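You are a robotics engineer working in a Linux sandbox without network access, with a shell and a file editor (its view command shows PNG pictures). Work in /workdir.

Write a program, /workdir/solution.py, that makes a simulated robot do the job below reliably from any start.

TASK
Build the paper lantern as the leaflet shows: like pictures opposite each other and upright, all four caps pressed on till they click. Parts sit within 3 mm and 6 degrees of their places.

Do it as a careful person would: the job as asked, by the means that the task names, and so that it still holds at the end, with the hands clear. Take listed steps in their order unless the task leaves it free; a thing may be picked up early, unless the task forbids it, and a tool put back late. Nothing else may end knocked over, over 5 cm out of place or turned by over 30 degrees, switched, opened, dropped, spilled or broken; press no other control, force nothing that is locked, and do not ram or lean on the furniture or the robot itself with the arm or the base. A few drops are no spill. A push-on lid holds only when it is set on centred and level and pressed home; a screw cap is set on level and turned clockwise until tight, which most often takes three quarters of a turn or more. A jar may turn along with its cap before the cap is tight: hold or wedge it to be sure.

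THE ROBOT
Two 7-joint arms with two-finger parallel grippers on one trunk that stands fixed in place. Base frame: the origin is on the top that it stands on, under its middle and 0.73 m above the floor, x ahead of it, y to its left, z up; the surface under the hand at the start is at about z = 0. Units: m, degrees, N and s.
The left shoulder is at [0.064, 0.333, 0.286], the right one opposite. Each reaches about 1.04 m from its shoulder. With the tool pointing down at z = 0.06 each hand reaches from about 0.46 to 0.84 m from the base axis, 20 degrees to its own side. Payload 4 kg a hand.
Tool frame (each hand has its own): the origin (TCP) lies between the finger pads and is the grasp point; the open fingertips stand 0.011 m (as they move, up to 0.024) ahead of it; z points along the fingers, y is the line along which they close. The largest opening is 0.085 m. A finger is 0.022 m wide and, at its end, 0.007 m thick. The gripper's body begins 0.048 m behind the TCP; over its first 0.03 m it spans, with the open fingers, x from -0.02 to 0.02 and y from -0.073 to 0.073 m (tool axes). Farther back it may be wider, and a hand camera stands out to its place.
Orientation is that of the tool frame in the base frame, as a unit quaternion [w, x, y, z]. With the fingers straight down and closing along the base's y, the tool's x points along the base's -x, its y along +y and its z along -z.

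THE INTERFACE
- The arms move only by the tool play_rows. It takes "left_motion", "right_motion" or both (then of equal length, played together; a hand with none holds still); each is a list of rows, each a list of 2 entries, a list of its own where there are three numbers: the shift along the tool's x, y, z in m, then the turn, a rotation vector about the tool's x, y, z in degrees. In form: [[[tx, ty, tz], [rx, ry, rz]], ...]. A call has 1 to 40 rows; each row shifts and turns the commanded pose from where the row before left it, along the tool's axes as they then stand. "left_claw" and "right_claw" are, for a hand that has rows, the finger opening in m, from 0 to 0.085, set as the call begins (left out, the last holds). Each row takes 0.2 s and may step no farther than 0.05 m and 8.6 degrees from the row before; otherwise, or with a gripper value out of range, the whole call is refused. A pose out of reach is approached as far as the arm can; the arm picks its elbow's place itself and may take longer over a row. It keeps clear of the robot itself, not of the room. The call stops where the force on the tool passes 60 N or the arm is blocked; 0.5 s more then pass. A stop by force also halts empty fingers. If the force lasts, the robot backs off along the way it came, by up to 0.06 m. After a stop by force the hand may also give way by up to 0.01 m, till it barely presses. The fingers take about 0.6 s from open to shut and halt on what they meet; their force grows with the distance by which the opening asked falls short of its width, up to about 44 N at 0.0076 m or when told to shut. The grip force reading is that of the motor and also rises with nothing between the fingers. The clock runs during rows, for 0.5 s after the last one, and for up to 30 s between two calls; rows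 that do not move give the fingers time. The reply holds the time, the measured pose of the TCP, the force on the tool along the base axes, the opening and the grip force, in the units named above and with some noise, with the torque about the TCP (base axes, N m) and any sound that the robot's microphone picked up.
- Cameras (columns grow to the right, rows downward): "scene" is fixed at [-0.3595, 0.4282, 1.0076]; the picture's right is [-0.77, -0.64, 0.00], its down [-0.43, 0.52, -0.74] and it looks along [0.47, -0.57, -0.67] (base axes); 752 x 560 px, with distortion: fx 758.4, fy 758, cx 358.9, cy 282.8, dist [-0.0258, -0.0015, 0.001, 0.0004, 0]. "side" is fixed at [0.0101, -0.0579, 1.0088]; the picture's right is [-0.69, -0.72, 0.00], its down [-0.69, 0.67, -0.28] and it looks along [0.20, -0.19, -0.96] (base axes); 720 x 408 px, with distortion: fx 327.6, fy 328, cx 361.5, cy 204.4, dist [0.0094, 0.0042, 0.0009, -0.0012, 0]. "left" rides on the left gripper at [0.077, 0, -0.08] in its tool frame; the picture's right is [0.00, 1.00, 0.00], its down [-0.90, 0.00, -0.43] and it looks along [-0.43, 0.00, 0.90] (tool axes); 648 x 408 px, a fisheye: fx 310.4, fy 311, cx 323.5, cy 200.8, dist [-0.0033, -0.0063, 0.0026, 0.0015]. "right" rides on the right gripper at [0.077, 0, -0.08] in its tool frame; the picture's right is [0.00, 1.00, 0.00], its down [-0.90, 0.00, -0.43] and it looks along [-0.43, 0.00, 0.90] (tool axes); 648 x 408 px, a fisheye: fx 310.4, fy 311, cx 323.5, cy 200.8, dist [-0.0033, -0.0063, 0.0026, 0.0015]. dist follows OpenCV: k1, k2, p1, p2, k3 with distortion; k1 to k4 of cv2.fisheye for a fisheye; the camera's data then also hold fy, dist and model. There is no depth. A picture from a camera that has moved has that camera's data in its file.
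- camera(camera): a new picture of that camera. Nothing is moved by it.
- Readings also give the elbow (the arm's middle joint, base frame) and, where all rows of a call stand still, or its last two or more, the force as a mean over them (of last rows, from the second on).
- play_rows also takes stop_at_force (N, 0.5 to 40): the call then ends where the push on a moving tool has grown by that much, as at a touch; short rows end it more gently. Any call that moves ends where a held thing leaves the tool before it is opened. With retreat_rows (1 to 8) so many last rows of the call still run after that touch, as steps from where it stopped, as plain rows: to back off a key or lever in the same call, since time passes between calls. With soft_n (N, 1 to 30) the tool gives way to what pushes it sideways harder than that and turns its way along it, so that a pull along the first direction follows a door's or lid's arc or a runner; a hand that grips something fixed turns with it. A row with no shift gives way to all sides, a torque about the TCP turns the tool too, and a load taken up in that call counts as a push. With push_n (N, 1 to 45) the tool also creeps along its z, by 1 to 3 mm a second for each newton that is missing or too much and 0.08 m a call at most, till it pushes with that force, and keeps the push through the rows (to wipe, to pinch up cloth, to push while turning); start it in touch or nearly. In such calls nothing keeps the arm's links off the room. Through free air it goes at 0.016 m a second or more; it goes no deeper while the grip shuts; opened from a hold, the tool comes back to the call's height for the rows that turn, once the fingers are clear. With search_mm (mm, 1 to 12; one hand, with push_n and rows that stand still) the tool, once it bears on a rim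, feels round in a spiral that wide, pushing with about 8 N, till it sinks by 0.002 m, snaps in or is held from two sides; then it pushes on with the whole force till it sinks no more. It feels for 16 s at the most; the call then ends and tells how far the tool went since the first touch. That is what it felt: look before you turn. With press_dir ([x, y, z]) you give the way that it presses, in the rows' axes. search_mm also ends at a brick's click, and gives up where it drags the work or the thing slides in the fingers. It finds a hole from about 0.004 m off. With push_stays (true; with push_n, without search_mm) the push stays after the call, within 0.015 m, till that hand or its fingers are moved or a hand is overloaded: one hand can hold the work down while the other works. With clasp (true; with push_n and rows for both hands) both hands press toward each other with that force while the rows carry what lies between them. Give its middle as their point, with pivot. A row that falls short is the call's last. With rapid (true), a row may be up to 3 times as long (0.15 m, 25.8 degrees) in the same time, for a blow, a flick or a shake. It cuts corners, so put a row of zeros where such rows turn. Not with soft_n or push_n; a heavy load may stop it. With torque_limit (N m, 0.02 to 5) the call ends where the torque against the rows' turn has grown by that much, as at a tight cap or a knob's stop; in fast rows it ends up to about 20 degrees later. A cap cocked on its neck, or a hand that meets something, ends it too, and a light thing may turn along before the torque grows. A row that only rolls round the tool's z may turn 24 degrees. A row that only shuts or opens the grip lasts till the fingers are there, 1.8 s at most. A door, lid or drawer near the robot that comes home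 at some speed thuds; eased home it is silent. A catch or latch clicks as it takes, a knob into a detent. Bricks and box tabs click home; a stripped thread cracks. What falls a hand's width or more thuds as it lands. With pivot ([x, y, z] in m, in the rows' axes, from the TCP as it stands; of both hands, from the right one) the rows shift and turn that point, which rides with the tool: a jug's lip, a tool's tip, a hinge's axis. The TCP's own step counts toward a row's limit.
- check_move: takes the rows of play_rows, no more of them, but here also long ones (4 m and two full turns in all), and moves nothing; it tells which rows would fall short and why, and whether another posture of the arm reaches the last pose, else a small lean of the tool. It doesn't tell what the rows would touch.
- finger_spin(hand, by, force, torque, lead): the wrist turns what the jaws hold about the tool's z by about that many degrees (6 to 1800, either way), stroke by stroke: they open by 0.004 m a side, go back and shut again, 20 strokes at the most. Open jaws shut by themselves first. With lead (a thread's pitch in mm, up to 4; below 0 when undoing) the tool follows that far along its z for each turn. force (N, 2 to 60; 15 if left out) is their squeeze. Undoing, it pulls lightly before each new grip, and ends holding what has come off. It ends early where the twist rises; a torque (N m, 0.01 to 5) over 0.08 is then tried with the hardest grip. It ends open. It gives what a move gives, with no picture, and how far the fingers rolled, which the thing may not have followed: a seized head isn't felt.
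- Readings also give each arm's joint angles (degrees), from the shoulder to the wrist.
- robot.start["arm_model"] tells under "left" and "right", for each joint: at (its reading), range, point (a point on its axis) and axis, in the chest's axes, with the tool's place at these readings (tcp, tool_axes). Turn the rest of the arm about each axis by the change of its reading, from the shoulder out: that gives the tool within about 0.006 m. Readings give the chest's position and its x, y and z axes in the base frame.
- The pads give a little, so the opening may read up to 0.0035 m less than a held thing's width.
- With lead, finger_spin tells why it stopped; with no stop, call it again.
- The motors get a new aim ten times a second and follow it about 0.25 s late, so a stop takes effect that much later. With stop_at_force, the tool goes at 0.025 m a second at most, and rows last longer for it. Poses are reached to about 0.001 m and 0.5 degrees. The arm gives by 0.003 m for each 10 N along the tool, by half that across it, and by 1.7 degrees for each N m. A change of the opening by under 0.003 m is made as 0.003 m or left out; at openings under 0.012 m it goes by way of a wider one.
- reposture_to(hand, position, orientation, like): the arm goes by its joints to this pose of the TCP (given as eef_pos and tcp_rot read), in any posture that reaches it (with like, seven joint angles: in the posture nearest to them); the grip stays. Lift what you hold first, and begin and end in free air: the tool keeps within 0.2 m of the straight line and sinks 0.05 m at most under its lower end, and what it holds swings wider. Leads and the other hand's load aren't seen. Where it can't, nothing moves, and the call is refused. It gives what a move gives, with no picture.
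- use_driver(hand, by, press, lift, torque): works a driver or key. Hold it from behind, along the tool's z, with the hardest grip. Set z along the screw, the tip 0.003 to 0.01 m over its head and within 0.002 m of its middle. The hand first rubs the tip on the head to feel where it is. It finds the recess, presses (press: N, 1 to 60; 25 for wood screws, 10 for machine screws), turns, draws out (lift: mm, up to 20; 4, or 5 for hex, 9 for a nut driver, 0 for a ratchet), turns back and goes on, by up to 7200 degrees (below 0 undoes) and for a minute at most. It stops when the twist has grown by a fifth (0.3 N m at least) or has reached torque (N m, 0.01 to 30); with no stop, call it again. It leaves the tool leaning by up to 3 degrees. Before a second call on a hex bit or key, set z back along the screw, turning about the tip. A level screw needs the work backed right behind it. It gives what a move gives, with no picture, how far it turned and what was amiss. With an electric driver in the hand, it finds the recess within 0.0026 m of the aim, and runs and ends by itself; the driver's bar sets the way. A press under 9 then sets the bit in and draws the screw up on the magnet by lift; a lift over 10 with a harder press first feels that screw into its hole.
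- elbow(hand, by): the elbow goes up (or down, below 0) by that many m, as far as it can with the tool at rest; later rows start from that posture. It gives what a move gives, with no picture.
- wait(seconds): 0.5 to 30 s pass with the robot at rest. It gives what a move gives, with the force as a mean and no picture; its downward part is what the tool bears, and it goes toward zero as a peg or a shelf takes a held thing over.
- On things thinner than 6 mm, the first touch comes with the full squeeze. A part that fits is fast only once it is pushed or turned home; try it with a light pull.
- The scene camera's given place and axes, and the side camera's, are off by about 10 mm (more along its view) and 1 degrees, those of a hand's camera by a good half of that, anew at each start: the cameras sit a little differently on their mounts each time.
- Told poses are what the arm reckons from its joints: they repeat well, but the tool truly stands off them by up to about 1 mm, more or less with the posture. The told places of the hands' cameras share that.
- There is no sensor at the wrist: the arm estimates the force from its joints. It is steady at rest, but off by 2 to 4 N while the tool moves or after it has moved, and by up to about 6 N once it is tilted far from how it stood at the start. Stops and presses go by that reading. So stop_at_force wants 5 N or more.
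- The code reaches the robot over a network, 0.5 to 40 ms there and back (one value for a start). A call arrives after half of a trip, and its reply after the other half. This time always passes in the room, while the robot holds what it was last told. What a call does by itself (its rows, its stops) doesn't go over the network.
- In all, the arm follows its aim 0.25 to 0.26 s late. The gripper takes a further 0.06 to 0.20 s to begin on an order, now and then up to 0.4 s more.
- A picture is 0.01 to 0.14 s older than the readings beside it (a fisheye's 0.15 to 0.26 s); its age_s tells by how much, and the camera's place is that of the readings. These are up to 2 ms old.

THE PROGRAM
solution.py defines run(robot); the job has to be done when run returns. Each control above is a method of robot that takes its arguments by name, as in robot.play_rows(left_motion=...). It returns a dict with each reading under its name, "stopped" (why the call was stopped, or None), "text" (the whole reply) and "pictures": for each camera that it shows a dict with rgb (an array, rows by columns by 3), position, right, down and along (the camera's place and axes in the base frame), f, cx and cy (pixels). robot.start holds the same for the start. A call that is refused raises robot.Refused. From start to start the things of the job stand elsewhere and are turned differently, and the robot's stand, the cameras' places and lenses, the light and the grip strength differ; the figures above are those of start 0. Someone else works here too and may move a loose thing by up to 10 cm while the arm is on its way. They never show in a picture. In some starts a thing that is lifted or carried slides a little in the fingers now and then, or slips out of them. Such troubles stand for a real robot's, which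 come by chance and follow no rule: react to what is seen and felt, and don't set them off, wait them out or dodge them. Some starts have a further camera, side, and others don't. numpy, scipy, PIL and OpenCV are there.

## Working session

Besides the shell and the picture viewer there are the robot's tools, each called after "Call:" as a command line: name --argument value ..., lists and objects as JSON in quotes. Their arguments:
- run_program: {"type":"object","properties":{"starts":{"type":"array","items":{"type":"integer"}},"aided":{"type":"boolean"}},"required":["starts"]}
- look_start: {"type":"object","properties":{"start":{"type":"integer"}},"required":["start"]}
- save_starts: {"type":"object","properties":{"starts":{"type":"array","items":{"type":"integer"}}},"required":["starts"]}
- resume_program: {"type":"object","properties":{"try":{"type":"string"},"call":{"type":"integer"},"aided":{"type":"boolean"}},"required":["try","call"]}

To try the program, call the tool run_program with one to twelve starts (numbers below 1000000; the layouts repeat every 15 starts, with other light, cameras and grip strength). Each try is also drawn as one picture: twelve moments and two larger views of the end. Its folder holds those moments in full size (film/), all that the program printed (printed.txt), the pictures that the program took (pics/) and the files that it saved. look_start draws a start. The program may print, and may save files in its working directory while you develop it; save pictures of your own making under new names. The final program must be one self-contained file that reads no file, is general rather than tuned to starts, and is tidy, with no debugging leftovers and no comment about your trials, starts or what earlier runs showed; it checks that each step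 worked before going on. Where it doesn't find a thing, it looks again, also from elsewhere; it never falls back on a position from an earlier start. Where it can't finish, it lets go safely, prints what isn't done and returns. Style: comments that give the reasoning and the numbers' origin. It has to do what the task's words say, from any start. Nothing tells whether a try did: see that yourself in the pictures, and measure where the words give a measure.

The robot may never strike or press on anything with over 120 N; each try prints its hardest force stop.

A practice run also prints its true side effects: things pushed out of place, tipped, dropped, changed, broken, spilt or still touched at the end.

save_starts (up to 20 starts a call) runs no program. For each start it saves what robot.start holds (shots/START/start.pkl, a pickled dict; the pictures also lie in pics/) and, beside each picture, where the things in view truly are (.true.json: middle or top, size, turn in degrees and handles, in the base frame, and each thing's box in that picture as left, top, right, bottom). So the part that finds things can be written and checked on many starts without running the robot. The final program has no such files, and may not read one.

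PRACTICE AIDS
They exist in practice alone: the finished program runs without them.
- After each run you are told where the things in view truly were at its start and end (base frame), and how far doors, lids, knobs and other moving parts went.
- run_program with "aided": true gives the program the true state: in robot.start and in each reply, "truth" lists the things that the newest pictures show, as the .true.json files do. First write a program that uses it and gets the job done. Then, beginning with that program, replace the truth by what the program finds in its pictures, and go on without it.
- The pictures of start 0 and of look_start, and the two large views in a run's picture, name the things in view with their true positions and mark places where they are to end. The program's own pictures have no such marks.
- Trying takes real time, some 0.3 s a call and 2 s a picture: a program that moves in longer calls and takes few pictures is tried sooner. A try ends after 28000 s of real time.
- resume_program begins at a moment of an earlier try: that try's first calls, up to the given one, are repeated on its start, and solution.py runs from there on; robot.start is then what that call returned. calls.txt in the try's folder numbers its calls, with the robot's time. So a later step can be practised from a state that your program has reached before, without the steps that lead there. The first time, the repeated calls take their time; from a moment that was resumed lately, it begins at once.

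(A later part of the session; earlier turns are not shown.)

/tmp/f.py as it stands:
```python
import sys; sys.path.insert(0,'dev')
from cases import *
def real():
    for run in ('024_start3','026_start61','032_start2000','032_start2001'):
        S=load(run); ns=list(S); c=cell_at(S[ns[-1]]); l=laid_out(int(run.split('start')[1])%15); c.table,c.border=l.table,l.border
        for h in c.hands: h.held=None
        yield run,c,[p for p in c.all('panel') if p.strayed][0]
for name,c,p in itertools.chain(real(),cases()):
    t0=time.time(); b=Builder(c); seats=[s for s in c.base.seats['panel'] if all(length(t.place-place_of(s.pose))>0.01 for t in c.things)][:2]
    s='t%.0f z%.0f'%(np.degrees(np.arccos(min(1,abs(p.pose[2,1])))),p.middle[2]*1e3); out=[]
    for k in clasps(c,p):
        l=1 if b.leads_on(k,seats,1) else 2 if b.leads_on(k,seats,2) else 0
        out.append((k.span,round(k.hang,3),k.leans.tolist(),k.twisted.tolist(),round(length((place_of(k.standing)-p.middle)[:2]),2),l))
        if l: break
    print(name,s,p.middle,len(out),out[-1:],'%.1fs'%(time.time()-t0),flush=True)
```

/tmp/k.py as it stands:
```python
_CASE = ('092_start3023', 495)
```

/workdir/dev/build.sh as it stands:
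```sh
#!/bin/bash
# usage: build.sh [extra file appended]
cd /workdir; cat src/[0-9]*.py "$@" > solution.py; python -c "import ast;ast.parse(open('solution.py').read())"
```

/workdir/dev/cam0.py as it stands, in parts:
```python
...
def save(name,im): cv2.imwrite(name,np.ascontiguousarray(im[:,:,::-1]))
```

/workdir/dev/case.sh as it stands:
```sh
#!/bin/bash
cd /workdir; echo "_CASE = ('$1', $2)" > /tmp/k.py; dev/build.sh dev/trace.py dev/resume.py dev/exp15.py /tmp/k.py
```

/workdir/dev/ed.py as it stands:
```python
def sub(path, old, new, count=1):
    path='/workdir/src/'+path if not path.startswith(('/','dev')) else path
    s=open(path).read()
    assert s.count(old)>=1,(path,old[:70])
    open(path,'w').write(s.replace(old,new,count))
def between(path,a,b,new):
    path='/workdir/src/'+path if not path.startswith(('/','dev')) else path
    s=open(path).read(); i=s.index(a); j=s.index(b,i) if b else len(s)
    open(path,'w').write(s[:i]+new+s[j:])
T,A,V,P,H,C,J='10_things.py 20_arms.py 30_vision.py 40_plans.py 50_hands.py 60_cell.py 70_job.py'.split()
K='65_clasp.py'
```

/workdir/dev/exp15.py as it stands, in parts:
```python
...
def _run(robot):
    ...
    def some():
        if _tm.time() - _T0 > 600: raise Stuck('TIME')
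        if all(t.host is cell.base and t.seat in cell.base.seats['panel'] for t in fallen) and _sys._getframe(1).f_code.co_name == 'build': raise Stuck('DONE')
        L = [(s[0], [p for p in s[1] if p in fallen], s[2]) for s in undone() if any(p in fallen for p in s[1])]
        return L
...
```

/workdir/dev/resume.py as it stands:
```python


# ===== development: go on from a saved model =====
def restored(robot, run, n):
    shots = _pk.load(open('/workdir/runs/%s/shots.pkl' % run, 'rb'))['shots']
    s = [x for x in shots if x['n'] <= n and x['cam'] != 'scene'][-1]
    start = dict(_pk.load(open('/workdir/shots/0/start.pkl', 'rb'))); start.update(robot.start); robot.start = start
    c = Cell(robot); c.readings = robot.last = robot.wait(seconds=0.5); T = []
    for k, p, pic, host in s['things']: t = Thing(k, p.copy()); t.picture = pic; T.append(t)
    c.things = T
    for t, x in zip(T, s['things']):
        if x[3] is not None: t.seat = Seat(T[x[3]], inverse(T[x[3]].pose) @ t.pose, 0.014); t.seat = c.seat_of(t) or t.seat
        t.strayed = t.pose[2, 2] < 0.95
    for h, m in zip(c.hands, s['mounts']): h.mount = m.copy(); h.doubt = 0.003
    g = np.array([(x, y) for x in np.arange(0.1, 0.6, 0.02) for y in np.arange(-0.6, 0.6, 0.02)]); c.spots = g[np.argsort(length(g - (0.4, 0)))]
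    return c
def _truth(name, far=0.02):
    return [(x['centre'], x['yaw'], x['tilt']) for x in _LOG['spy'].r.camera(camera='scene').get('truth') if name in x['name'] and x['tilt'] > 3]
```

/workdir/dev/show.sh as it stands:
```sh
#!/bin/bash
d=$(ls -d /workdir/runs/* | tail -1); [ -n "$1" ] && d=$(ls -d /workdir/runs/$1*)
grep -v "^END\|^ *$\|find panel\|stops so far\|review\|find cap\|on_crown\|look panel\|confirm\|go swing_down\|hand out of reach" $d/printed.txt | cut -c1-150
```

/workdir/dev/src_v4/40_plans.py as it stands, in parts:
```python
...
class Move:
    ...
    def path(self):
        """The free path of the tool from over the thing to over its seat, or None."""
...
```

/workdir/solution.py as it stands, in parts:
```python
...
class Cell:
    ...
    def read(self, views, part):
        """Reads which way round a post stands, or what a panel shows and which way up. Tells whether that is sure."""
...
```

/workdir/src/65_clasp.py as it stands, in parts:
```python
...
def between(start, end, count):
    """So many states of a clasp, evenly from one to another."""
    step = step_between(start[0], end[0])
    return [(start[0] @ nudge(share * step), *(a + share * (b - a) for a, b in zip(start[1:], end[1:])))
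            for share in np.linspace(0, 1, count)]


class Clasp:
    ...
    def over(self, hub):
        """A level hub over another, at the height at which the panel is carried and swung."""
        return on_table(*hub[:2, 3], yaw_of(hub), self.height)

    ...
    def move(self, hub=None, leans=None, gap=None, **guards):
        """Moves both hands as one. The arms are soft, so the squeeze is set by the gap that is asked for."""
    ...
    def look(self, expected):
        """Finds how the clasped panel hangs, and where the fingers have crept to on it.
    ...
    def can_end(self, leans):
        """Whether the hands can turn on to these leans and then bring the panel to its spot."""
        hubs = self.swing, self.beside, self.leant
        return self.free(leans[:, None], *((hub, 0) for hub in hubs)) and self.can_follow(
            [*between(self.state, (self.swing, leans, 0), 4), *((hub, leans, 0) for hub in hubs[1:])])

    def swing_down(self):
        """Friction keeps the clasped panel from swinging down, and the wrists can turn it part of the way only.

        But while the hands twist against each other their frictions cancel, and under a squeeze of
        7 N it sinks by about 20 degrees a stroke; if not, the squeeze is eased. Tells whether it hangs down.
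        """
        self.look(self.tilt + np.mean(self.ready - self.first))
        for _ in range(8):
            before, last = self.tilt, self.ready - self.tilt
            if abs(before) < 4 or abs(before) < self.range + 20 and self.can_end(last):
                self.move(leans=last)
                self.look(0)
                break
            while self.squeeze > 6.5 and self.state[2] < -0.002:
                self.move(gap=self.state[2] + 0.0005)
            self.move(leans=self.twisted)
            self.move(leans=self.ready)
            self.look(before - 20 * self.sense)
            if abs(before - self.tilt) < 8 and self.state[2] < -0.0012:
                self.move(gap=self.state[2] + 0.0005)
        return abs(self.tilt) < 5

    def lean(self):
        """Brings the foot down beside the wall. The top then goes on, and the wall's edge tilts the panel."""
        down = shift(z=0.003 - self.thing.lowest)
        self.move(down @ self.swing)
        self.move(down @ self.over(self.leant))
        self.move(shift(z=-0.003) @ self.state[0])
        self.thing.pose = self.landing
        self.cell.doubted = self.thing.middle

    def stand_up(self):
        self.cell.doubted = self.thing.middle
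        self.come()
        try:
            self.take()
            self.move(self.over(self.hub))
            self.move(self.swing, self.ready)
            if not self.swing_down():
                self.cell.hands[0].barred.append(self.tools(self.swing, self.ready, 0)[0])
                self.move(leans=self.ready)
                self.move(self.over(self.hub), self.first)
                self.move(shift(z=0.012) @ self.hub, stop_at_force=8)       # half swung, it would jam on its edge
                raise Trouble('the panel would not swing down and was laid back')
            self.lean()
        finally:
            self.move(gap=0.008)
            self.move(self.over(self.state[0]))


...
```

Call:
resume_program --try "092_start3023" --call 496 --aided true

```text
start 3023: the program ran to its end; ended at 1059 s after 259 calls; force stops 0; side effects: none; picture: runs/093_start3023/film.png
truly, at the start (base frame, m): lantern base middle [0.155, -0.179, 0.013], turned 5.0 degrees; battery candle middle [0.012, -0.128, 0.036], turned 60.0 degrees; grooved post middle [0.322, -0.449, 0.095], turned -93.0 degrees; grooved post middle [0.319, -0.499, 0.095], turned -3.0 degrees; grooved post middle [0.316, -0.548, 0.095], turned -93.0 degrees; grooved post middle [0.313, -0.598, 0.095], turned 177.0 degrees; toadstool panel middle [0.177, 0.03, 0.071], turned -105.0 degrees; fir panel middle [0.22, 0.018, 0.071], turned -105.0 degrees; toadstool panel middle [0.307, -0.005, 0.071], turned -105.0 degrees; fir panel middle [0.264, 0.006, 0.071], turned -105.0 degrees; crown frame middle [0.166, -0.621, 0.006], turned -92.0 degrees; post cap middle [0.097, 0.043, 0.011], turned 124.0 degrees; post cap middle [0.156, -0.393, 0.011], turned 160.0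 degrees; post cap middle [0.221, -0.34, 0.011], turned -11.0 degrees; post cap middle [-0.015, -0.251, 0.011], turned 71.0 degrees; panel rack middle [0.24, 0.013, 0.014], turned -105.0 degrees
truly, at the end (base frame, m): lantern base middle [0.155, -0.179, 0.013], turned 5.0 degrees; battery candle middle [0.156, -0.18, 0.052], turned 64.0 degrees; grooved post middle [0.217, -0.232, 0.097], turned 96.0 degrees; grooved post middle [0.102, -0.242, 0.097], turned 3.0 degrees; grooved post middle [0.092, -0.126, 0.097], turned -85.0 degrees; grooved post middle [0.208, -0.117, 0.097], turned -176.0 degrees; toadstool panel middle [0.159, -0.237, 0.091], turned -175.0 degrees; fir panel middle [0.223, 0.018, 0.071], turned -105.0 degrees; toadstool panel middle [0.329, -0.013, 0.052], turned 165.0 degrees; fir panel middle [0.266, 0.006, 0.071], turned -105.0 degrees; crown frame middle [0.166, -0.621, 0.006], turned -92.0 degrees; post cap middle [0.097, 0.043, 0.011], turned 124.0 degrees; post cap middle [0.156, -0.393, 0.011], turned 160.0 degrees; post cap middle [0.221, -0.34, 0.011], turned -11.0 degrees; post cap middle [-0.015, -0.251, 0.011], turned 71.0 degrees; panel rack middle [0.244, 0.012, 0.014], turned -105.0 degrees
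```

```bash
cd /workdir && dev/show.sh | tail -60
```

```text
CASE 092_start3023 495
CLASP 0.13 0.23 84 [10 30] [20 30] [ 0 40] 30 [ 0.346 -0.016  0.084] tilt 89.99999957791995
    [62] come panel(1) 0.86 by [ 0.8 -0.5 -0. ] 0.0 err [ 0.9 -1.1 -0.3] 0.2 t90 toadstool
   [95] go stand_up gap -5.0 leans [10 30] z 0.230 F 6.5 slack -0.4 
   [96] go stand_up gap -5.0 leans [20 30] z 0.230 F 7.8 slack -0.1 
   tilt 87.1 line [31.7 -0.4 65. ]
   tilt 20.1 line [31.8  0.2 65. ]
   tilt 36.4 line [31.5 -0.4 64.8]
   [109] go stand_up gap -4.0 leans [20 30] z 0.230 F 4.8 slack -0.5 
   [110] go stand_up gap -4.0 leans [10 30] z 0.230 F 5.0 slack -0.1 
   [111] go stand_up gap -4.0 leans [10 30] z 0.015 F 5.6 slack -0.4 
   [112] go stand_up gap 8.0 leans [10 30] z 0.015 F -1.4 slack 15.7 []
   [113] go stand_up gap 8.0 leans [10 30] z 0.230 F 0.0 slack 17.6 []
   truth err [ 62.  -17.2 133.4] 89.3 t0 fir
Going on after this: the panel would not swing down and was laid back
Going on after this: every way with the panel has failed once
CLASP 0.13 0.23 84 [10 30] [20 30] [ 0 40] 30 [ 0.345 -0.016  0.084] tilt 90.00000022260015
    [178] come panel(1) 0.84 by [ 0.5 -0.3 -0. ] 0.1 err [ 0.8 -1.1 -0.3] 0.4 t90 toadstool
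   [211] go stand_up gap -5.0 leans [10 30] z 0.230 F 6.4 slack -0.6 
   [212] go stand_up gap -5.0 leans [20 30] z 0.230 F 7.3 slack -0.3 
   tilt 86.5 line [31.3 -0.9 64.8]
   tilt 62.8 line [31.2 -1.3 64.8]
   tilt 20.4 line [31.2 -0.7 64.8]
   tilt 4.9 line [31.5 -0.7 64.7]
   [229] go lean gap -4.0 leans [-0.44  9.56] z 0.087 F 3.1 slack -0.4 
   [230] go lean gap -4.0 leans [-0.44  9.56] z 0.087 F 3.9 slack -0.3 
   [231] go lean gap -4.0 leans [-0.44  9.56] z 0.084 F 2.9 slack -0.5 
   [232] go stand_up gap 8.0 leans [-0.44  9.56] z 0.084 F -0.4 slack 19.6 [([0.329, -0.013, 0.052], 165.0, 90), ([0.266, 0.006, 0.071], -105.0, 0)]
   [233] go stand_up gap 8.0 leans [-0.44  9.56] z 0.230 F -0.1 slack 18.0 [([0.329, -0.013, 0.052], 165.0, 90), ([0.266, 0.006, 0.071], -105.0, 0)]
   truth err [ 1.1  0.9 -0.2] -0.2 t90 toadstool
Going on after this: the panel had to be stood up
STUCK TIME
real time 634 s, cpu 34 s
```

```bash
cd /workdir && python - <<'E'
import sys; sys.path.insert(0,'dev')
from ed import *
between(K,"        for _ in range(8):\n            before, last","    def lean(self):","""        for _ in range(9):
            before, last = self.tilt, self.ready - self.tilt
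            if abs(before) < 4 or abs(before) < self.range + 20 and self.can_end(last):
                self.move(leans=last)
                self.look(0)
                if abs(self.tilt) < 5:
                    return True
            else:
                while self.squeeze > 6.5 and self.state[2] < -0.002:
                    self.move(gap=self.state[2] + 0.0005)
                self.move(leans=self.twisted)
            self.move(leans=self.ready)
            self.look(before - 20 * self.sense)
            if abs(before - self.tilt) < 8 and self.state[2] < -0.0012:
                self.move(gap=self.state[2] + 0.0005)
        return False

""")
sub(K,"                self.move(leans=self.ready)\n                self.move(self.over(self.hub), self.first)\n","                self.move(self.over(self.hub), self.first)\n")
E
sed -n '/def swing_down/,/^def clasps/p' src/65_clasp.py; sed -i 's/> 600: raise/> 1100: raise/' dev/exp15.py; sed -n '636,644p' runs/092_start3021/calls.txt; dev/case.sh 092_start3021 640
```

```text
    def swing_down(self):
        """Friction keeps the clasped panel from swinging down, and the wrists can turn it part of the way only.

        But while the hands twist against each other their frictions cancel, and under a squeeze of
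        7 N it sinks by about 20 degrees a stroke; if not, the squeeze is eased. Tells whether it hangs down.
        """
        self.look(self.tilt + np.mean(self.ready - self.first))
        for _ in range(9):
            before, last = self.tilt, self.ready - self.tilt
            if abs(before) < 4 or abs(before) < self.range + 20 and self.can_end(last):
                self.move(leans=last)
                self.look(0)
                if abs(self.tilt) < 5:
                    return True
            else:
                while self.squeeze > 6.5 and self.state[2] < -0.002:
                    self.move(gap=self.state[2] + 0.0005)
                self.move(leans=self.twisted)
            self.move(leans=self.ready)
            self.look(before - 20 * self.sense)
            if abs(before - self.tilt) < 8 and self.state[2] < -0.0012:
                self.move(gap=self.state[2] + 0.0005)
        return False

    def lean(self):
        """Brings the foot down beside the wall. The top then goes on, and the wall's edge tilts the panel."""
        down = shift(z=0.003 - self.thing.lowest)
        self.move(down @ self.swing)
        self.move(down @ self.over(self.leant))
        self.move(shift(z=-0.003) @ self.state[0])
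        self.thing.pose = self.landing
        self.cell.doubted = self.thing.middle

    def stand_up(self):
        self.cell.doubted = self.thing.middle
        self.come()
        try:
            self.take()
            self.move(self.over(self.hub))
            self.move(self.swing, self.ready)
            if not self.swing_down():
                self.cell.hands[0].barred.append(self.tools(self.swing, self.ready, 0)[0])
                self.move(self.over(self.hub), self.first)
                self.move(shift(z=0.012) @ self.hub, stop_at_force=8)       # half swung, it would jam on its edge
                raise Trouble('the panel would not swing down and was laid back')
            self.lean()
        finally:
            self.move(gap=0.008)
            self.move(self.over(self.state[0]))


def clasps(cell, panel):
636 851.3 s play_rows
637 851.3 s camera
638 851.6 s check_move
639 854.1 s play_rows
640 854.8 s play_rows
641 854.8 s camera
642 857.0 s check_move
643 859.9 s play_rows
644 862.8 s play_rows
```

```bash
cd /workdir && dev/case.sh 092_start3021 644
```

```text
(no output)
```

Call:
resume_program --try "092_start3021" --call 641 --aided true

```text
start 3021: the program ran to its end; ended at 1544 s after 528 calls; force stops 0; side effects: none; picture: runs/094_start3021/film.png
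truly, at the start (base frame, m): lantern base middle [0.384, -0.021, 0.013], turned 14.0 degrees; battery candle middle [0.523, 0.038, 0.036], turned -4.0 degrees; grooved post middle [0.327, 0.203, 0.095], turned 71.0 degrees; grooved post middle [0.343, 0.25, 0.095], turned 161.0 degrees; grooved post middle [0.36, 0.297, 0.095], turned 71.0 degrees; grooved post middle [0.376, 0.344, 0.095], turned -19.0 degrees; toadstool panel middle [0.599, -0.292, 0.071], turned 85.0 degrees; fir panel middle [0.554, -0.288, 0.071], turned 85.0 degrees; toadstool panel middle [0.464, -0.28, 0.071], turned 85.0 degrees; fir panel middle [0.509, -0.284, 0.071], turned 85.0 degrees; crown frame middle [0.525, 0.17, 0.006], turned -89.0 degrees; post cap middle [0.657, 0.088, 0.011], turned 124.0 degrees; post cap middle [0.56, -0.032, 0.011], turned 48.0 degrees; post cap middle [0.66, 0.025, 0.011], turned 83.0 degrees; post cap middle [0.593, -0.158, 0.011], turned 120.0 degrees; post rack middle [0.352, 0.274, 0.012], turned 71.0 degrees
truly, at the end (base frame, m): lantern base middle [0.384, -0.021, 0.013], turned 14.0 degrees; battery candle middle [0.383, -0.021, 0.052], turned 8.0 degrees; grooved post middle [0.453, -0.064, 0.097], turned 104.0 degrees; grooved post middle [0.426, 0.049, 0.097], turned -168.0 degrees; grooved post middle [0.341, -0.091, 0.097], turned 14.0 degrees; grooved post middle [0.314, 0.022, 0.097], turned -76.0 degrees; toadstool panel middle [0.369, 0.036, 0.091], turned -166.0 degrees; fir panel middle [0.553, -0.289, 0.071], turned 85.0 degrees; toadstool panel middle [0.397, -0.077, 0.091], turned -166.0 degrees; fir panel middle [0.508, -0.285, 0.071], turned 85.0 degrees; crown frame middle [0.525, 0.17, 0.006], turned -89.0 degrees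; post cap middle [0.657, 0.088, 0.011], turned 124.0 degrees; post cap middle [0.56, -0.032, 0.011], turned 48.0 degrees; post cap middle [0.66, 0.025, 0.011], turned 83.0 degrees; post cap middle [0.593, -0.158, 0.011], turned 120.0 degrees; paper lantern leaflet middle [0.165, -0.04, 0.133], turned 92.0 degrees
```

```bash
cd /workdir && dev/show.sh | grep -v "fit_held\|fit_face\|CHECK" | tail -40
```

```text
CASE 092_start3021 644
MOVE [34] t=895 left panel [0.395 0.327 0.053] to panel rack cost 114 lean 32/60 cpu 1.4
    [38] fetch panel(1) 0.93 by [-0.4  0.1 -0. ] 0.2 err [-0.3 -0.9  0.6] -0.6 t90 toadstool
    [70] look_at_held panel rack(3) 0.82 by [ 0.5 -0.7  0. ] 0.2 err [ 3.3 -1.4  0. ] -0.1 t0 
    [101] look_at_held panel rack(3) 0.78 by [-0.1 -0.1  0. ] 0.1 err [ 3.2 -1.5  0. ] -0.2 t0 
    [134] look_at_held panel rack(3) 0.83 by [ 0.1 -0.3  0. ] 0.1 err [ 3.3 -1.8  0. ] -0.3 t0 
    [163] look_at_held panel rack(3) 0.85 by [-0.1  0.1  0. ] 0.1 err [ 3.3 -1.7  0. ] -0.4 t0 
    [196] look_at_held panel rack(3) 0.84 by [-0. -0.  0.] 0.0 err [ 3.2 -1.7  0. ] -0.4 t0 
    [229] look_at_held panel rack(3) 0.86 by [-0.1 -0.3  0. ] 0.0 err [ 3.2 -2.   0. ] -0.5 t0 
    [263] look_at_held panel rack(3) 0.89 by [-0.1 -0.   0. ] 0.0 err [ 3.1 -2.   0. ] -0.5 t0 
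    [296] look_at_held panel rack(3) 0.87 by [-0.1 -0.2  0. ] 0.1 err [ 3.  -2.2  0. ] -0.5 t0 
Going on after this: the panel does not go into the panel rack
Going on after this: every way with the panel has failed once
MOVE [341] t=1297 left panel [0.127 0.581 0.365] to panel rack cost 70 lean 0/59 cpu 0.5
    [362] look_at_held panel rack(3) 0.92 by [-0.2 -0.5 -0. ] 0.0 err [ 3.  -0.5  0. ] 0.0 t0 
    [389] check_part panel rack(4) 0.52 by [-0.3 -0.9  0. ] 0.1 err [ 2.7 -1.4  0. ] -0.1 t0 
    [389] check_part panel(1) 0.96 by [-1.9  0.2 -0. ] 0.8 err [ 0.1 -1.1 -0. ] 0.0 t0 toadstool
MOVE [389] t=1367 right panel [ 0.598 -0.294  0.006] to base cost 5 lean 1/0 cpu 0.5
    [398] fetch panel rack(4) 0.68 by [0.5 1.5 0. ] 0.4 err [3.2 0.2 0. ] -0.5 t0 
    [398] fetch panel(1) 0.89 by [-0.2 -0.6 -0. ] 0.3 err [ 0.4 -0.7 -0. ] -0.1 t0 toadstool
    [438] look_at_held base(7) 0.78 by [-0.1  0.3  0. ] 0.1 err [-1.   0.2  0.1] -0.3 t0 
    [467] look_at_held base(7) 0.79 by [-0.1  0.   0. ] 0.0 err [-1.1  0.2  0.1] -0.4 t0 
    [496] look_at_held base(7) 0.80 by [-0.   0.1  0. ] 0.0 err [-1.1  0.3  0.1] -0.4 t0 
    [527] check_part base(8) 0.83 by [-0.1 -0.2  0. ] 0.0 err [-1.2  0.   0.1] -0.4 t0 
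    [527] check_part panel(1) 0.90 by [-0. -0.  0.] 0.3 err [-0.6 -0.4  0. ] -0.3 t0 toadstool
STUCK DONE
real time 836 s, cpu 34 s
```

```bash
cd /workdir && dev/build.sh && for f in 10_things 20_arms 30_vision 40_plans 50_hands 60_cell; do diff dev/src_v4/$f.py src/$f.py; done; ls src dev/src_v4; awk 'length>120' solution.py; python - <<'E'
import ast,re,collections
src=open('solution.py').read(); t=ast.parse(src)
names=collections.Counter(re.findall(r'[A-Za-z_]\w*',re.sub(r'#.*','',src)))
defs=set()
for n in ast.walk(t):
    if isinstance(n,(ast.FunctionDef,ast.ClassDef)): defs.add(n.name)
    if isinstance(n,ast.Name) and isinstance(n.ctx,ast.Store): defs.add(n.id)
    if isinstance(n,ast.Attribute) and isinstance(n.ctx,ast.Store): defs.add(n.attr)
    if isinstance(n,ast.alias): defs.add((n.asname or n.name).split('.')[0])
print('once:',[d for d in defs if names[d]==1])
# locals stored but never loaded, and unused parameters
for f in ast.walk(t):
    if isinstance(f,ast.FunctionDef):
        st={n.id for n in ast.walk(f) if isinstance(n,ast.Name) and isinstance(n.ctx,ast.Store)}|{a.arg for a in f.args.args}
        ld={n.id for n in ast.walk(f) if isinstance(n,ast.Name) and isinstance(n.ctx,ast.Load)}
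        if u:=st-ld-{'_','self'}: print(f.name,u)
E
grep -n -i "trial\|start [0-9]\|earlier run\|debug\|open(\|truth\|TODO" solution.py; sed -n 1,45p solution.py
```

```text
dev/src_v4:
10_things.py
20_arms.py
30_vision.py
40_plans.py
50_hands.py
60_cell.py
65_clasp.py
70_job.py

src:
10_things.py
20_arms.py
30_vision.py
40_plans.py
50_hands.py
60_cell.py
65_clasp.py
70_job.py
once: ['run']
"""Builds the paper lantern: candle, four posts, toadstool panels, fir panels, crown, four caps.

The program keeps a model of the table: every thing is a few convex solids with a colour and a
pose. The hand cameras fill that model in, and correct it just before each grip and each fit.
Grips and paths are chosen by trying candidates against the model, every fit is made with a
guarded move, and every part is looked at again before the next one is fetched. A part that has
been moved, has slid in the fingers or has fallen is looked for, and gripped anew as it lies.

Units are m, degrees and N. A pose is a 4 x 4 matrix in the robot's base frame.
"""
import contextlib
import copy
import heapq
import itertools

import cv2
import numpy as np
from scipy.optimize import linear_sum_assignment
from scipy.spatial import ConvexHull
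from scipy.spatial.transform import Rotation


class Trouble(Exception):
    """A step did not work; the text says what was seen or felt."""


class OutOfReach(Trouble):
    """A move was not begun, as no path was found or the arm could not follow it."""


class Stuck(Exception):
    """The job cannot be finished; the text says why."""


# ------------------------------------------------------------------------------------------ poses

def shift(x=0.0, y=0.0, z=0.0):
    pose = np.eye(4)
    pose[:3, 3] = x, y, z
    return pose


def turn(axis, degrees):
    """Rotation about 'x', 'y' or 'z'; an array of angles gives a stack of poses."""
    angle = np.radians(degrees)
```

```bash
cd /workdir && cp -r src dev/src_v5 && cp solution.py dev/solution_v5.py && tail -5 solution.py && md5sum solution.py
```

```text
            builder.put_away()
        for hand in cell.hands:
            hand.park()
    except Trouble as trouble:
        print('The hands could not be taken clear:', trouble)
6d32616c4a8086cc6b70480eae412b0b  solution.py
```

Call:
run_program --starts '[1024,1025,1026,1027,1028,1029,1030,1031]' --aided false

```text
start 1024: the program ran to its end; ended at 1165 s after 922 calls; force stops 0; side effects: none; picture: runs/095_start1024/film.png
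truly, at the start (base frame, m): lantern base middle [0.105, -0.169, 0.013], turned -96.0 degrees; battery candle middle [-0.049, -0.154, 0.036], turned 4.0 degrees; grooved post middle [0.178, -0.407, 0.095], turned -61.0 degrees; grooved post middle [0.202, -0.451, 0.095], turned 29.0 degrees; grooved post middle [0.226, -0.495, 0.095], turned -61.0 degrees; grooved post middle [0.25, -0.538, 0.095], turned -151.0 degrees; toadstool panel middle [0.098, 0.025, 0.071], turned -92.0 degrees; fir panel middle [0.143, 0.023, 0.071], turned -92.0 degrees; toadstool panel middle [0.233, 0.02, 0.071], turned -92.0 degrees; fir panel middle [0.188, 0.022, 0.071], turned -92.0 degrees; crown frame middle [0.032, -0.529, 0.006], turned 106.0 degrees; post cap middle [-0.027, -0.314, 0.011], turned -84.0 degrees; post cap middle [0.26, -0.26, 0.011], turned 152.0 degrees; post cap middle [0.247, -0.12, 0.011], turned 151.0 degrees; post cap middle [-0.108, -0.333, 0.011], turned -5.0 degrees; paper lantern leaflet middle [0.407, -0.204, 0.133], turned -90.0 degrees
truly, at the end (base frame, m): lantern base middle [0.105, -0.169, 0.013], turned -96.0 degrees; battery candle middle [0.104, -0.169, 0.052], turned 27.0 degrees; grooved post middle [0.041, -0.22, 0.097], turned -8.0 degrees; grooved post middle [0.169, -0.118, 0.097], turned 174.0 degrees; grooved post middle [0.156, -0.233, 0.097], turned 85.0 degrees; grooved post middle [0.054, -0.105, 0.097], turned -97.0 degrees; toadstool panel middle [0.048, -0.163, 0.091], turned -96.0 degrees; fir panel middle [0.098, -0.227, 0.091], turned -6.0 degrees; toadstool panel middle [0.163, -0.176, 0.091], turned -96.0 degrees; fir panel middle [0.111, -0.112, 0.091], turned 174.0 degrees; crown frame middle [0.105, -0.169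, 0.163], turned -96.0 degrees; post cap middle [0.041, -0.22, 0.18], turned -61.0 degrees; post cap middle [0.156, -0.233, 0.18], turned 144.0 degrees; post cap middle [0.169, -0.118, 0.18], turned 175.0 degrees; post cap middle [0.054, -0.105, 0.18], turned -71.0 degrees
Going on after this: the panel is not where it was
The lantern is built.

start 1025: the program ran to its end; ended at 1192 s after 966 calls; force stops 0; side effects: none; picture: runs/095_start1025/film.png
truly, at the start (base frame, m): lantern base middle [0.403, 0.237, 0.013], turned -160.0 degrees; battery candle middle [0.371, -0.004, 0.036], turned -135.0 degrees; grooved post middle [0.453, 0.424, 0.095], turned 49.0 degrees; grooved post middle [0.487, 0.462, 0.095], turned 139.0 degrees; grooved post middle [0.52, 0.499, 0.095], turned 49.0 degrees; grooved post middle [0.553, 0.537, 0.095], turned -41.0 degrees; toadstool panel middle [0.242, 0.024, 0.071], turned 64.0 degrees; fir panel middle [0.201, 0.044, 0.071], turned 64.0 degrees; toadstool panel middle [0.12, 0.083, 0.071], turned 64.0 degrees; fir panel middle [0.16, 0.063, 0.071], turned 64.0 degrees; crown frame middle [0.689, 0.441, 0.006], turned -24.0 degrees; post cap middle [0.221, 0.211, 0.011], turned -88.0 degrees; post cap middle [0.452, 0.093, 0.011], turned 66.0 degrees; post cap middle [0.507, 0.322, 0.011], turned -109.0 degrees; post cap middle [0.468, 0.043, 0.011], turned -26.0 degrees; post rack middle [0.503, 0.48, 0.012], turned 49.0 degrees
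truly, at the end (base frame, m): lantern base middle [0.403, 0.237, 0.013], turned -160.0 degrees; battery candle middle [0.402, 0.237, 0.052], turned -116.0 degrees; grooved post middle [0.477, 0.202, 0.097], turned 112.0 degrees; grooved post middle [0.438, 0.311, 0.097], turned -160.0 degrees; grooved post middle [0.368, 0.162, 0.097], turned 19.0 degrees; grooved post middle [0.33, 0.272, 0.097], turned -69.0 degrees; toadstool panel middle [0.384, 0.292, 0.091], turned -160.0 degrees; fir panel middle [0.458, 0.257, 0.091], turned 109.0 degrees; toadstool panel middle [0.423, 0.181, 0.091], turned -160.0 degrees; fir panel middle [0.349, 0.217, 0.091], turned 110.0 degrees; crown frame middle [0.403, 0.237, 0.163], turned -71.0 degrees; post cap middle [0.33, 0.272, 0.182], turned -99.0 degrees; post cap middle [0.368, 0.162, 0.18], turned 60.0 degrees; post cap middle [0.438, 0.311, 0.18], turned -120.0 degrees; post cap middle [0.477, 0.202, 0.18], turned -5.0 degrees; paper lantern leaflet middle [0.259, 0.551, 0.133], turned 36.0 degrees
Going on after this: the panel slipped out of the left hand
The lantern is built.

start 1026: the program ran to its end; ended at 1197 s after 930 calls; force stops 0; side effects: none; picture: runs/095_start1026/film.png
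truly, at the start (base frame, m): lantern base middle [0.384, -0.021, 0.013], turned 14.0 degrees; battery candle middle [0.523, 0.038, 0.036], turned -4.0 degrees; grooved post middle [0.327, 0.203, 0.095], turned 71.0 degrees; grooved post middle [0.343, 0.25, 0.095], turned 161.0 degrees; grooved post middle [0.36, 0.297, 0.095], turned 71.0 degrees; grooved post middle [0.376, 0.344, 0.095], turned -19.0 degrees; toadstool panel middle [0.599, -0.292, 0.071], turned 85.0 degrees; fir panel middle [0.554, -0.288, 0.071], turned 85.0 degrees; toadstool panel middle [0.464, -0.28, 0.071], turned 85.0 degrees; fir panel middle [0.509, -0.284, 0.071], turned 85.0 degrees; crown frame middle [0.525, 0.17, 0.006], turned -89.0 degrees; post cap middle [0.657, 0.088, 0.011], turned 124.0 degrees; post cap middle [0.56, -0.032, 0.011], turned 48.0 degrees; post cap middle [0.66, 0.025, 0.011], turned 83.0 degrees; post cap middle [0.593, -0.158, 0.011], turned 120.0 degrees; panel rack middle [0.533, -0.287, 0.014], turned 85.0 degrees
truly, at the end (base frame, m): lantern base middle [0.384, -0.021, 0.013], turned 14.0 degrees; battery candle middle [0.384, -0.021, 0.052], turned -20.0 degrees; grooved post middle [0.454, -0.064, 0.097], turned 104.0 degrees; grooved post middle [0.427, 0.049, 0.097], turned -164.0 degrees; grooved post middle [0.341, -0.092, 0.097], turned 14.0 degrees; grooved post middle [0.314, 0.021, 0.097], turned -77.0 degrees; toadstool panel middle [0.397, -0.079, 0.091], turned -166.0 degrees; fir panel middle [0.441, -0.008, 0.091], turned 103.0 degrees; toadstool panel middle [0.37, 0.034, 0.091], turned -166.0 degrees; fir panel middle [0.327, -0.036, 0.091], turned 103.0 degrees; crown frame middle [0.384, -0.022, 0.163], turned -166.0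 degrees; post cap middle [0.427, 0.049, 0.18], turned 108.0 degrees; post cap middle [0.341, -0.092, 0.18], turned 65.0 degrees; post cap middle [0.314, 0.021, 0.18], turned 65.0 degrees; post cap middle [0.454, -0.064, 0.18], turned 134.0 degrees
The lantern is built.

start 1027: the program ran to its end; ended at 1258 s after 984 calls; force stops 0; side effects: none; picture: runs/095_start1027/film.png
truly, at the start (base frame, m): lantern base middle [0.194, 0.023, 0.013], turned -86.0 degrees; battery candle middle [0.1, 0.238, 0.036], turned 103.0 degrees; grooved post middle [0.273, -0.106, 0.095], turned -104.0 degrees; grooved post middle [0.262, -0.154, 0.095], turned -14.0 degrees; grooved post middle [0.25, -0.203, 0.095], turned -104.0 degrees; grooved post middle [0.238, -0.251, 0.095], turned 166.0 degrees; toadstool panel middle [0.211, 0.319, 0.071], turned -98.0 degrees; fir panel middle [0.256, 0.313, 0.071], turned -98.0 degrees; toadstool panel middle [0.345, 0.3, 0.071], turned -98.0 degrees; fir panel middle [0.3, 0.306, 0.071], turned -98.0 degrees; crown frame middle [0.062, -0.174, 0.006], turned -9.0 degrees; post cap middle [0.313, -0.04, 0.011], turned -19.0 degrees; post cap middle [0.302, 0.195, 0.011], turned -24.0 degrees; post cap middle [0.251, 0.175, 0.011], turned -55.0 degrees; post cap middle [0.356, -0.234, 0.011], turned 75.0 degrees; paper lantern leaflet middle [0.501, -0.015, 0.133], turned -89.0 degrees
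truly, at the end (base frame, m): lantern base middle [0.194, 0.023, 0.013], turned -86.0 degrees; battery candle middle [0.193, 0.023, 0.052], turned 107.0 degrees; grooved post middle [0.132, 0.077, 0.097], turned -84.0 degrees; grooved post middle [0.256, -0.031, 0.097], turned 94.0 degrees; grooved post middle [0.14, -0.039, 0.097], turned 3.0 degrees; grooved post middle [0.248, 0.085, 0.097], turned -175.0 degrees; toadstool panel middle [0.198, -0.034, 0.091], turned -176.0 degrees; fir panel middle [0.137, 0.019, 0.091], turned -86.0 degrees; toadstool panel middle [0.191, 0.081, 0.091], turned -176.0 degrees; fir panel middle [0.252, 0.028, 0.091], turned -86.0 degrees; crown frame middle [0.194, 0.022, 0.163], turned 4.0 degrees; post cap middle [0.248, 0.085, 0.18], turned -16.0 degrees; post cap middle [0.14, -0.039, 0.18], turned -20.0 degrees; post cap middle [0.133, 0.076, 0.18], turned -52.0 degrees; post cap middle [0.256, -0.031, 0.18], turned 79.0 degrees
The lantern is built.

start 1028: the program ran to its end; ended at 1258 s after 969 calls; force stops 0; side effects: none; picture: runs/095_start1028/film.png
truly, at the start (base frame, m): lantern base middle [0.155, -0.179, 0.013], turned 5.0 degrees; battery candle middle [0.012, -0.128, 0.036], turned 60.0 degrees; grooved post middle [0.322, -0.449, 0.095], turned -93.0 degrees; grooved post middle [0.319, -0.499, 0.095], turned -3.0 degrees; grooved post middle [0.316, -0.548, 0.095], turned -93.0 degrees; grooved post middle [0.313, -0.598, 0.095], turned 177.0 degrees; toadstool panel middle [0.177, 0.03, 0.071], turned -105.0 degrees; fir panel middle [0.22, 0.018, 0.071], turned -105.0 degrees; toadstool panel middle [0.307, -0.005, 0.071], turned -105.0 degrees; fir panel middle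 [0.264, 0.006, 0.071], turned -105.0 degrees; crown frame middle [0.166, -0.621, 0.006], turned -92.0 degrees; post cap middle [0.097, 0.043, 0.011], turned 124.0 degrees; post cap middle [0.156, -0.393, 0.011], turned 160.0 degrees; post cap middle [0.221, -0.34, 0.011], turned -11.0 degrees; post cap middle [-0.015, -0.251, 0.011], turned 71.0 degrees; post rack middle [0.318, -0.524, 0.012], turned -93.0 degrees
truly, at the end (base frame, m): lantern base middle [0.155, -0.179, 0.013], turned 5.0 degrees; battery candle middle [0.154, -0.18, 0.052], turned 57.0 degrees; grooved post middle [0.218, -0.232, 0.097], turned 95.0 degrees; grooved post middle [0.102, -0.242, 0.097], turned 5.0 degrees; grooved post middle [0.092, -0.127, 0.097], turned -85.0 degrees; grooved post middle [0.207, -0.117, 0.097], turned -174.0 degrees; toadstool panel middle [0.16, -0.237, 0.091], turned -175.0 degrees; fir panel middle [0.097, -0.184, 0.091], turned -85.0 degrees; toadstool panel middle [0.15, -0.122, 0.091], turned 4.0 degrees; fir panel middle [0.213, -0.175, 0.091], turned -85.0 degrees; crown frame middle [0.155, -0.179, 0.163], turned 5.0 degrees; post cap middle [0.207, -0.117, 0.18], turned 96.0 degrees; post cap middle [0.218, -0.232, 0.18], turned 165.0 degrees; post cap middle [0.092, -0.127, 0.18], turned -4.0 degrees; post cap middle [0.102, -0.242, 0.18], turned 46.0 degrees
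Going on after this: the candle is not where it was
The lantern is built.

start 1029: the program ran to its end; ended at 1201 s after 966 calls; force stops 0; side effects: none; picture: runs/095_start1029/film.png
truly, at the start (base frame, m): lantern base middle [0.512, -0.057, 0.013], turned -75.0 degrees; battery candle middle [0.661, -0.127, 0.036], turned -7.0 degrees; grooved post middle [0.309, 0.137, 0.095], turned 73.0 degrees; grooved post middle [0.324, 0.185, 0.095], turned 163.0 degrees; grooved post middle [0.338, 0.233, 0.095], turned 73.0 degrees; grooved post middle [0.353, 0.281, 0.095], turned -17.0 degrees; toadstool panel middle [0.438, -0.26, 0.071], turned 93.0 degrees; fir panel middle [0.394, -0.263, 0.071], turned 93.0 degrees; toadstool panel middle [0.304, -0.268, 0.071], turned 93.0 degrees; fir panel middle [0.349, -0.265, 0.071], turned 93.0 degrees; crown frame middle [0.487, 0.253, 0.006], turned 8.0 degrees; post cap middle [0.615, 0.299, 0.011], turned 11.0 degrees; post cap middle [0.547, 0.127, 0.011], turned 114.0 degrees; post cap middle [0.6, 0.102, 0.011], turned -14.0 degrees; post cap middle [0.493, 0.08, 0.011], turned 6.0 degrees; panel rack middle [0.373, -0.264, 0.014], turned 93.0 degrees
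truly, at the end (base frame, m): lantern base middle [0.512, -0.057, 0.013], turned -75.0 degrees; battery candle middle [0.512, -0.057, 0.052], turned 22.0 degrees; grooved post middle [0.471, -0.128, 0.097], turned 14.0 degrees; grooved post middle [0.553, 0.014, 0.097], turned -166.0 degrees; grooved post middle [0.583, -0.099, 0.097], turned 105.0 degrees; grooved post middle [0.441, -0.016, 0.097], turned -75.0 degrees; toadstool panel middle [0.527, -0.113, 0.091], turned -165.0 degrees; fir panel middle [0.568, -0.043, 0.091], turned 105.0 degrees; toadstool panel middle [0.497, -0.001, 0.091], turned 15.0 degrees; fir panel middle [0.456, -0.072, 0.091], turned 105.0 degrees; crown frame middle [0.512, -0.058, 0.163], turned 15.0 degrees; post cap middle [0.47, -0.128, 0.18], turned -35.0 degrees; post cap middle [0.553, 0.014, 0.18], turned 97.0 degrees; post cap middle [0.583, -0.099, 0.18], turned -30.0 degrees; post cap middle [0.441, -0.016, 0.18], turned -10.0 degrees
Going on after this: the candle is not where it was
The lantern is built.

start 1030: the program ran to its end; ended at 1256 s after 944 calls; force stops 0; side effects: none; picture: runs/095_start1030/film.png
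truly, at the start (base frame, m): lantern base middle [0.221, -0.105, 0.013], turned -5.0 degrees; battery candle middle [0.09, -0.098, 0.036], turned 118.0 degrees; grooved post middle [0.354, -0.318, 0.095], turned -97.0 degrees; grooved post middle [0.348, -0.368, 0.095], turned -7.0 degrees; grooved post middle [0.343, -0.417, 0.095], turned -97.0 degrees; grooved post middle [0.337, -0.467, 0.095], turned 173.0 degrees; toadstool panel middle [0.156, 0.079, 0.071], turned -72.0 degrees; fir panel middle [0.199, 0.093, 0.071], turned -72.0 degrees; toadstool panel middle [0.284, 0.121, 0.071], turned -72.0 degrees; fir panel middle [0.242, 0.107, 0.071], turned -72.0 degrees; crown frame middle [0.189, -0.524, 0.006], turned 26.0 degrees; post cap middle [0.069, -0.155, 0.011], turned 77.0 degrees; post cap middle [-0.004, -0.251, 0.011], turned -174.0 degrees; post cap middle [-0.017, -0.349, 0.011], turned 29.0 degrees; post cap middle [0.258, -0.308, 0.011], turned 138.0 degrees; paper lantern leaflet middle [0.516, -0.106, 0.133], turned -96.0 degrees
truly, at the end (base frame, m): lantern base middle [0.221, -0.105, 0.013], turned -5.0 degrees; battery candle middle [0.221, -0.104, 0.052], turned 142.0 degrees; grooved post middle [0.158, -0.158, 0.097], turned -5.0 degrees; grooved post middle [0.273, -0.168, 0.097], turned 86.0 degrees; grooved post middle [0.283, -0.052, 0.097], turned 175.0 degrees; grooved post middle [0.168, -0.042, 0.097], turned -96.0 degrees; toadstool panel middle [0.278, -0.11, 0.091], turned -95.0 degrees; fir panel middle [0.225, -0.047, 0.091], turned -5.0 degrees; toadstool panel middle [0.163, -0.099, 0.091], turned -95.0 degrees; fir panel middle [0.215, -0.163, 0.091], turned 175.0 degrees; crown frame middle [0.221, -0.105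, 0.163], turned -5.0 degrees; post cap middle [0.168, -0.042, 0.18], turned 102.0 degrees; post cap middle [0.283, -0.052, 0.18], turned -1.0 degrees; post cap middle [0.273, -0.168, 0.18], turned 113.0 degrees; post cap middle [0.158, -0.158, 0.18], turned 134.0 degrees
The lantern is built.

start 1031: the program ran to its end; ended at 1110 s after 901 calls; force stops 0; side effects: none; picture: runs/095_start1031/film.png
truly, at the start (base frame, m): lantern base middle [0.393, -0.286, 0.013], turned -143.0 degrees; battery candle middle [0.594, -0.252, 0.036], turned 111.0 degrees; grooved post middle [0.272, -0.157, 0.095], turned 137.0 degrees; grooved post middle [0.235, -0.123, 0.095], turned -133.0 degrees; grooved post middle [0.199, -0.089, 0.095], turned 137.0 degrees; grooved post middle [0.163, -0.055, 0.095], turned 47.0 degrees; toadstool panel middle [0.566, -0.392, 0.071], turned 138.0 degrees; fir panel middle [0.536, -0.425, 0.071], turned 138.0 degrees; toadstool panel middle [0.476, -0.491, 0.071], turned 138.0 degrees; fir panel middle [0.506, -0.458, 0.071], turned 138.0 degrees; crown frame middle [0.284, 0.045, 0.006], turned -154.0 degrees; post cap middle [0.323, -0.404, 0.011], turned 21.0 degrees; post cap middle [0.643, -0.182, 0.011], turned -65.0 degrees; post cap middle [0.428, -0.059, 0.011], turned -98.0 degrees; post cap middle [0.535, -0.127, 0.011], turned 129.0 degrees; paper lantern leaflet middle [0.266, -0.551, 0.133], turned 140.0 degrees
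truly, at the end (base frame, m): lantern base middle [0.393, -0.286, 0.013], turned -143.0 degrees; battery candle middle [0.393, -0.286, 0.052], turned 118.0 degrees; grooved post middle [0.381, -0.367, 0.097], turned 37.0 degrees; grooved post middle [0.311, -0.274, 0.097], turned -53.0 degrees; grooved post middle [0.474, -0.297, 0.097], turned 127.0 degrees; grooved post middle [0.404, -0.204, 0.097], turned -143.0 degrees; toadstool panel middle [0.428, -0.332, 0.091], turned -143.0 degrees; fir panel middle [0.439, -0.251, 0.091], turned 127.0 degrees; toadstool panel middle [0.358, -0.24, 0.091], turned -143.0 degrees; fir panel middle [0.346, -0.32, 0.091], turned 127.0 degrees; crown frame middle [0.393, -0.285, 0.163], turned 127.0 degrees; post cap middle [0.311, -0.274, 0.18], turned 54.0 degrees; post cap middle [0.381, -0.367, 0.18], turned -92.0 degrees; post cap middle [0.404, -0.204, 0.18], turned -121.0 degrees; post cap middle [0.474, -0.297, 0.18], turned 106.0 degrees; paper lantern leaflet middle [0.266, -0.551, 0.133], turned 140.0 degrees
The lantern is built.
```

```bash
cd /workdir && cat > dev/ends.py <<'E'
import sys,glob,os
from PIL import Image,ImageDraw
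runs=sorted(glob.glob('runs/%s_start*'%sys.argv[1]))
W=Image.new('RGB',(400*4,252*((2*len(runs)+3)//4)))
for i,r in enumerate(runs):
    fs=sorted([f for f in glob.glob(r+'/pics/*.png') if 'left' in f or 'right' in f],key=lambda f:int(os.path.basename(f).split('_')[0]))[-2:]
    for j,f in enumerate(fs):
        im=Image.open(f).convert('RGB').crop((84,20,564,322)).resize((400,252)); ImageDraw.Draw(im).text((4,4),r[-4:],fill=(255,255,0))
        k=2*i+j; W.paste(im,(400*(k%4),252*(k//4)))
W.save('/tmp/ends_%s.png'%sys.argv[1])
E
python dev/ends.py 095
```

```text
(no output)
```

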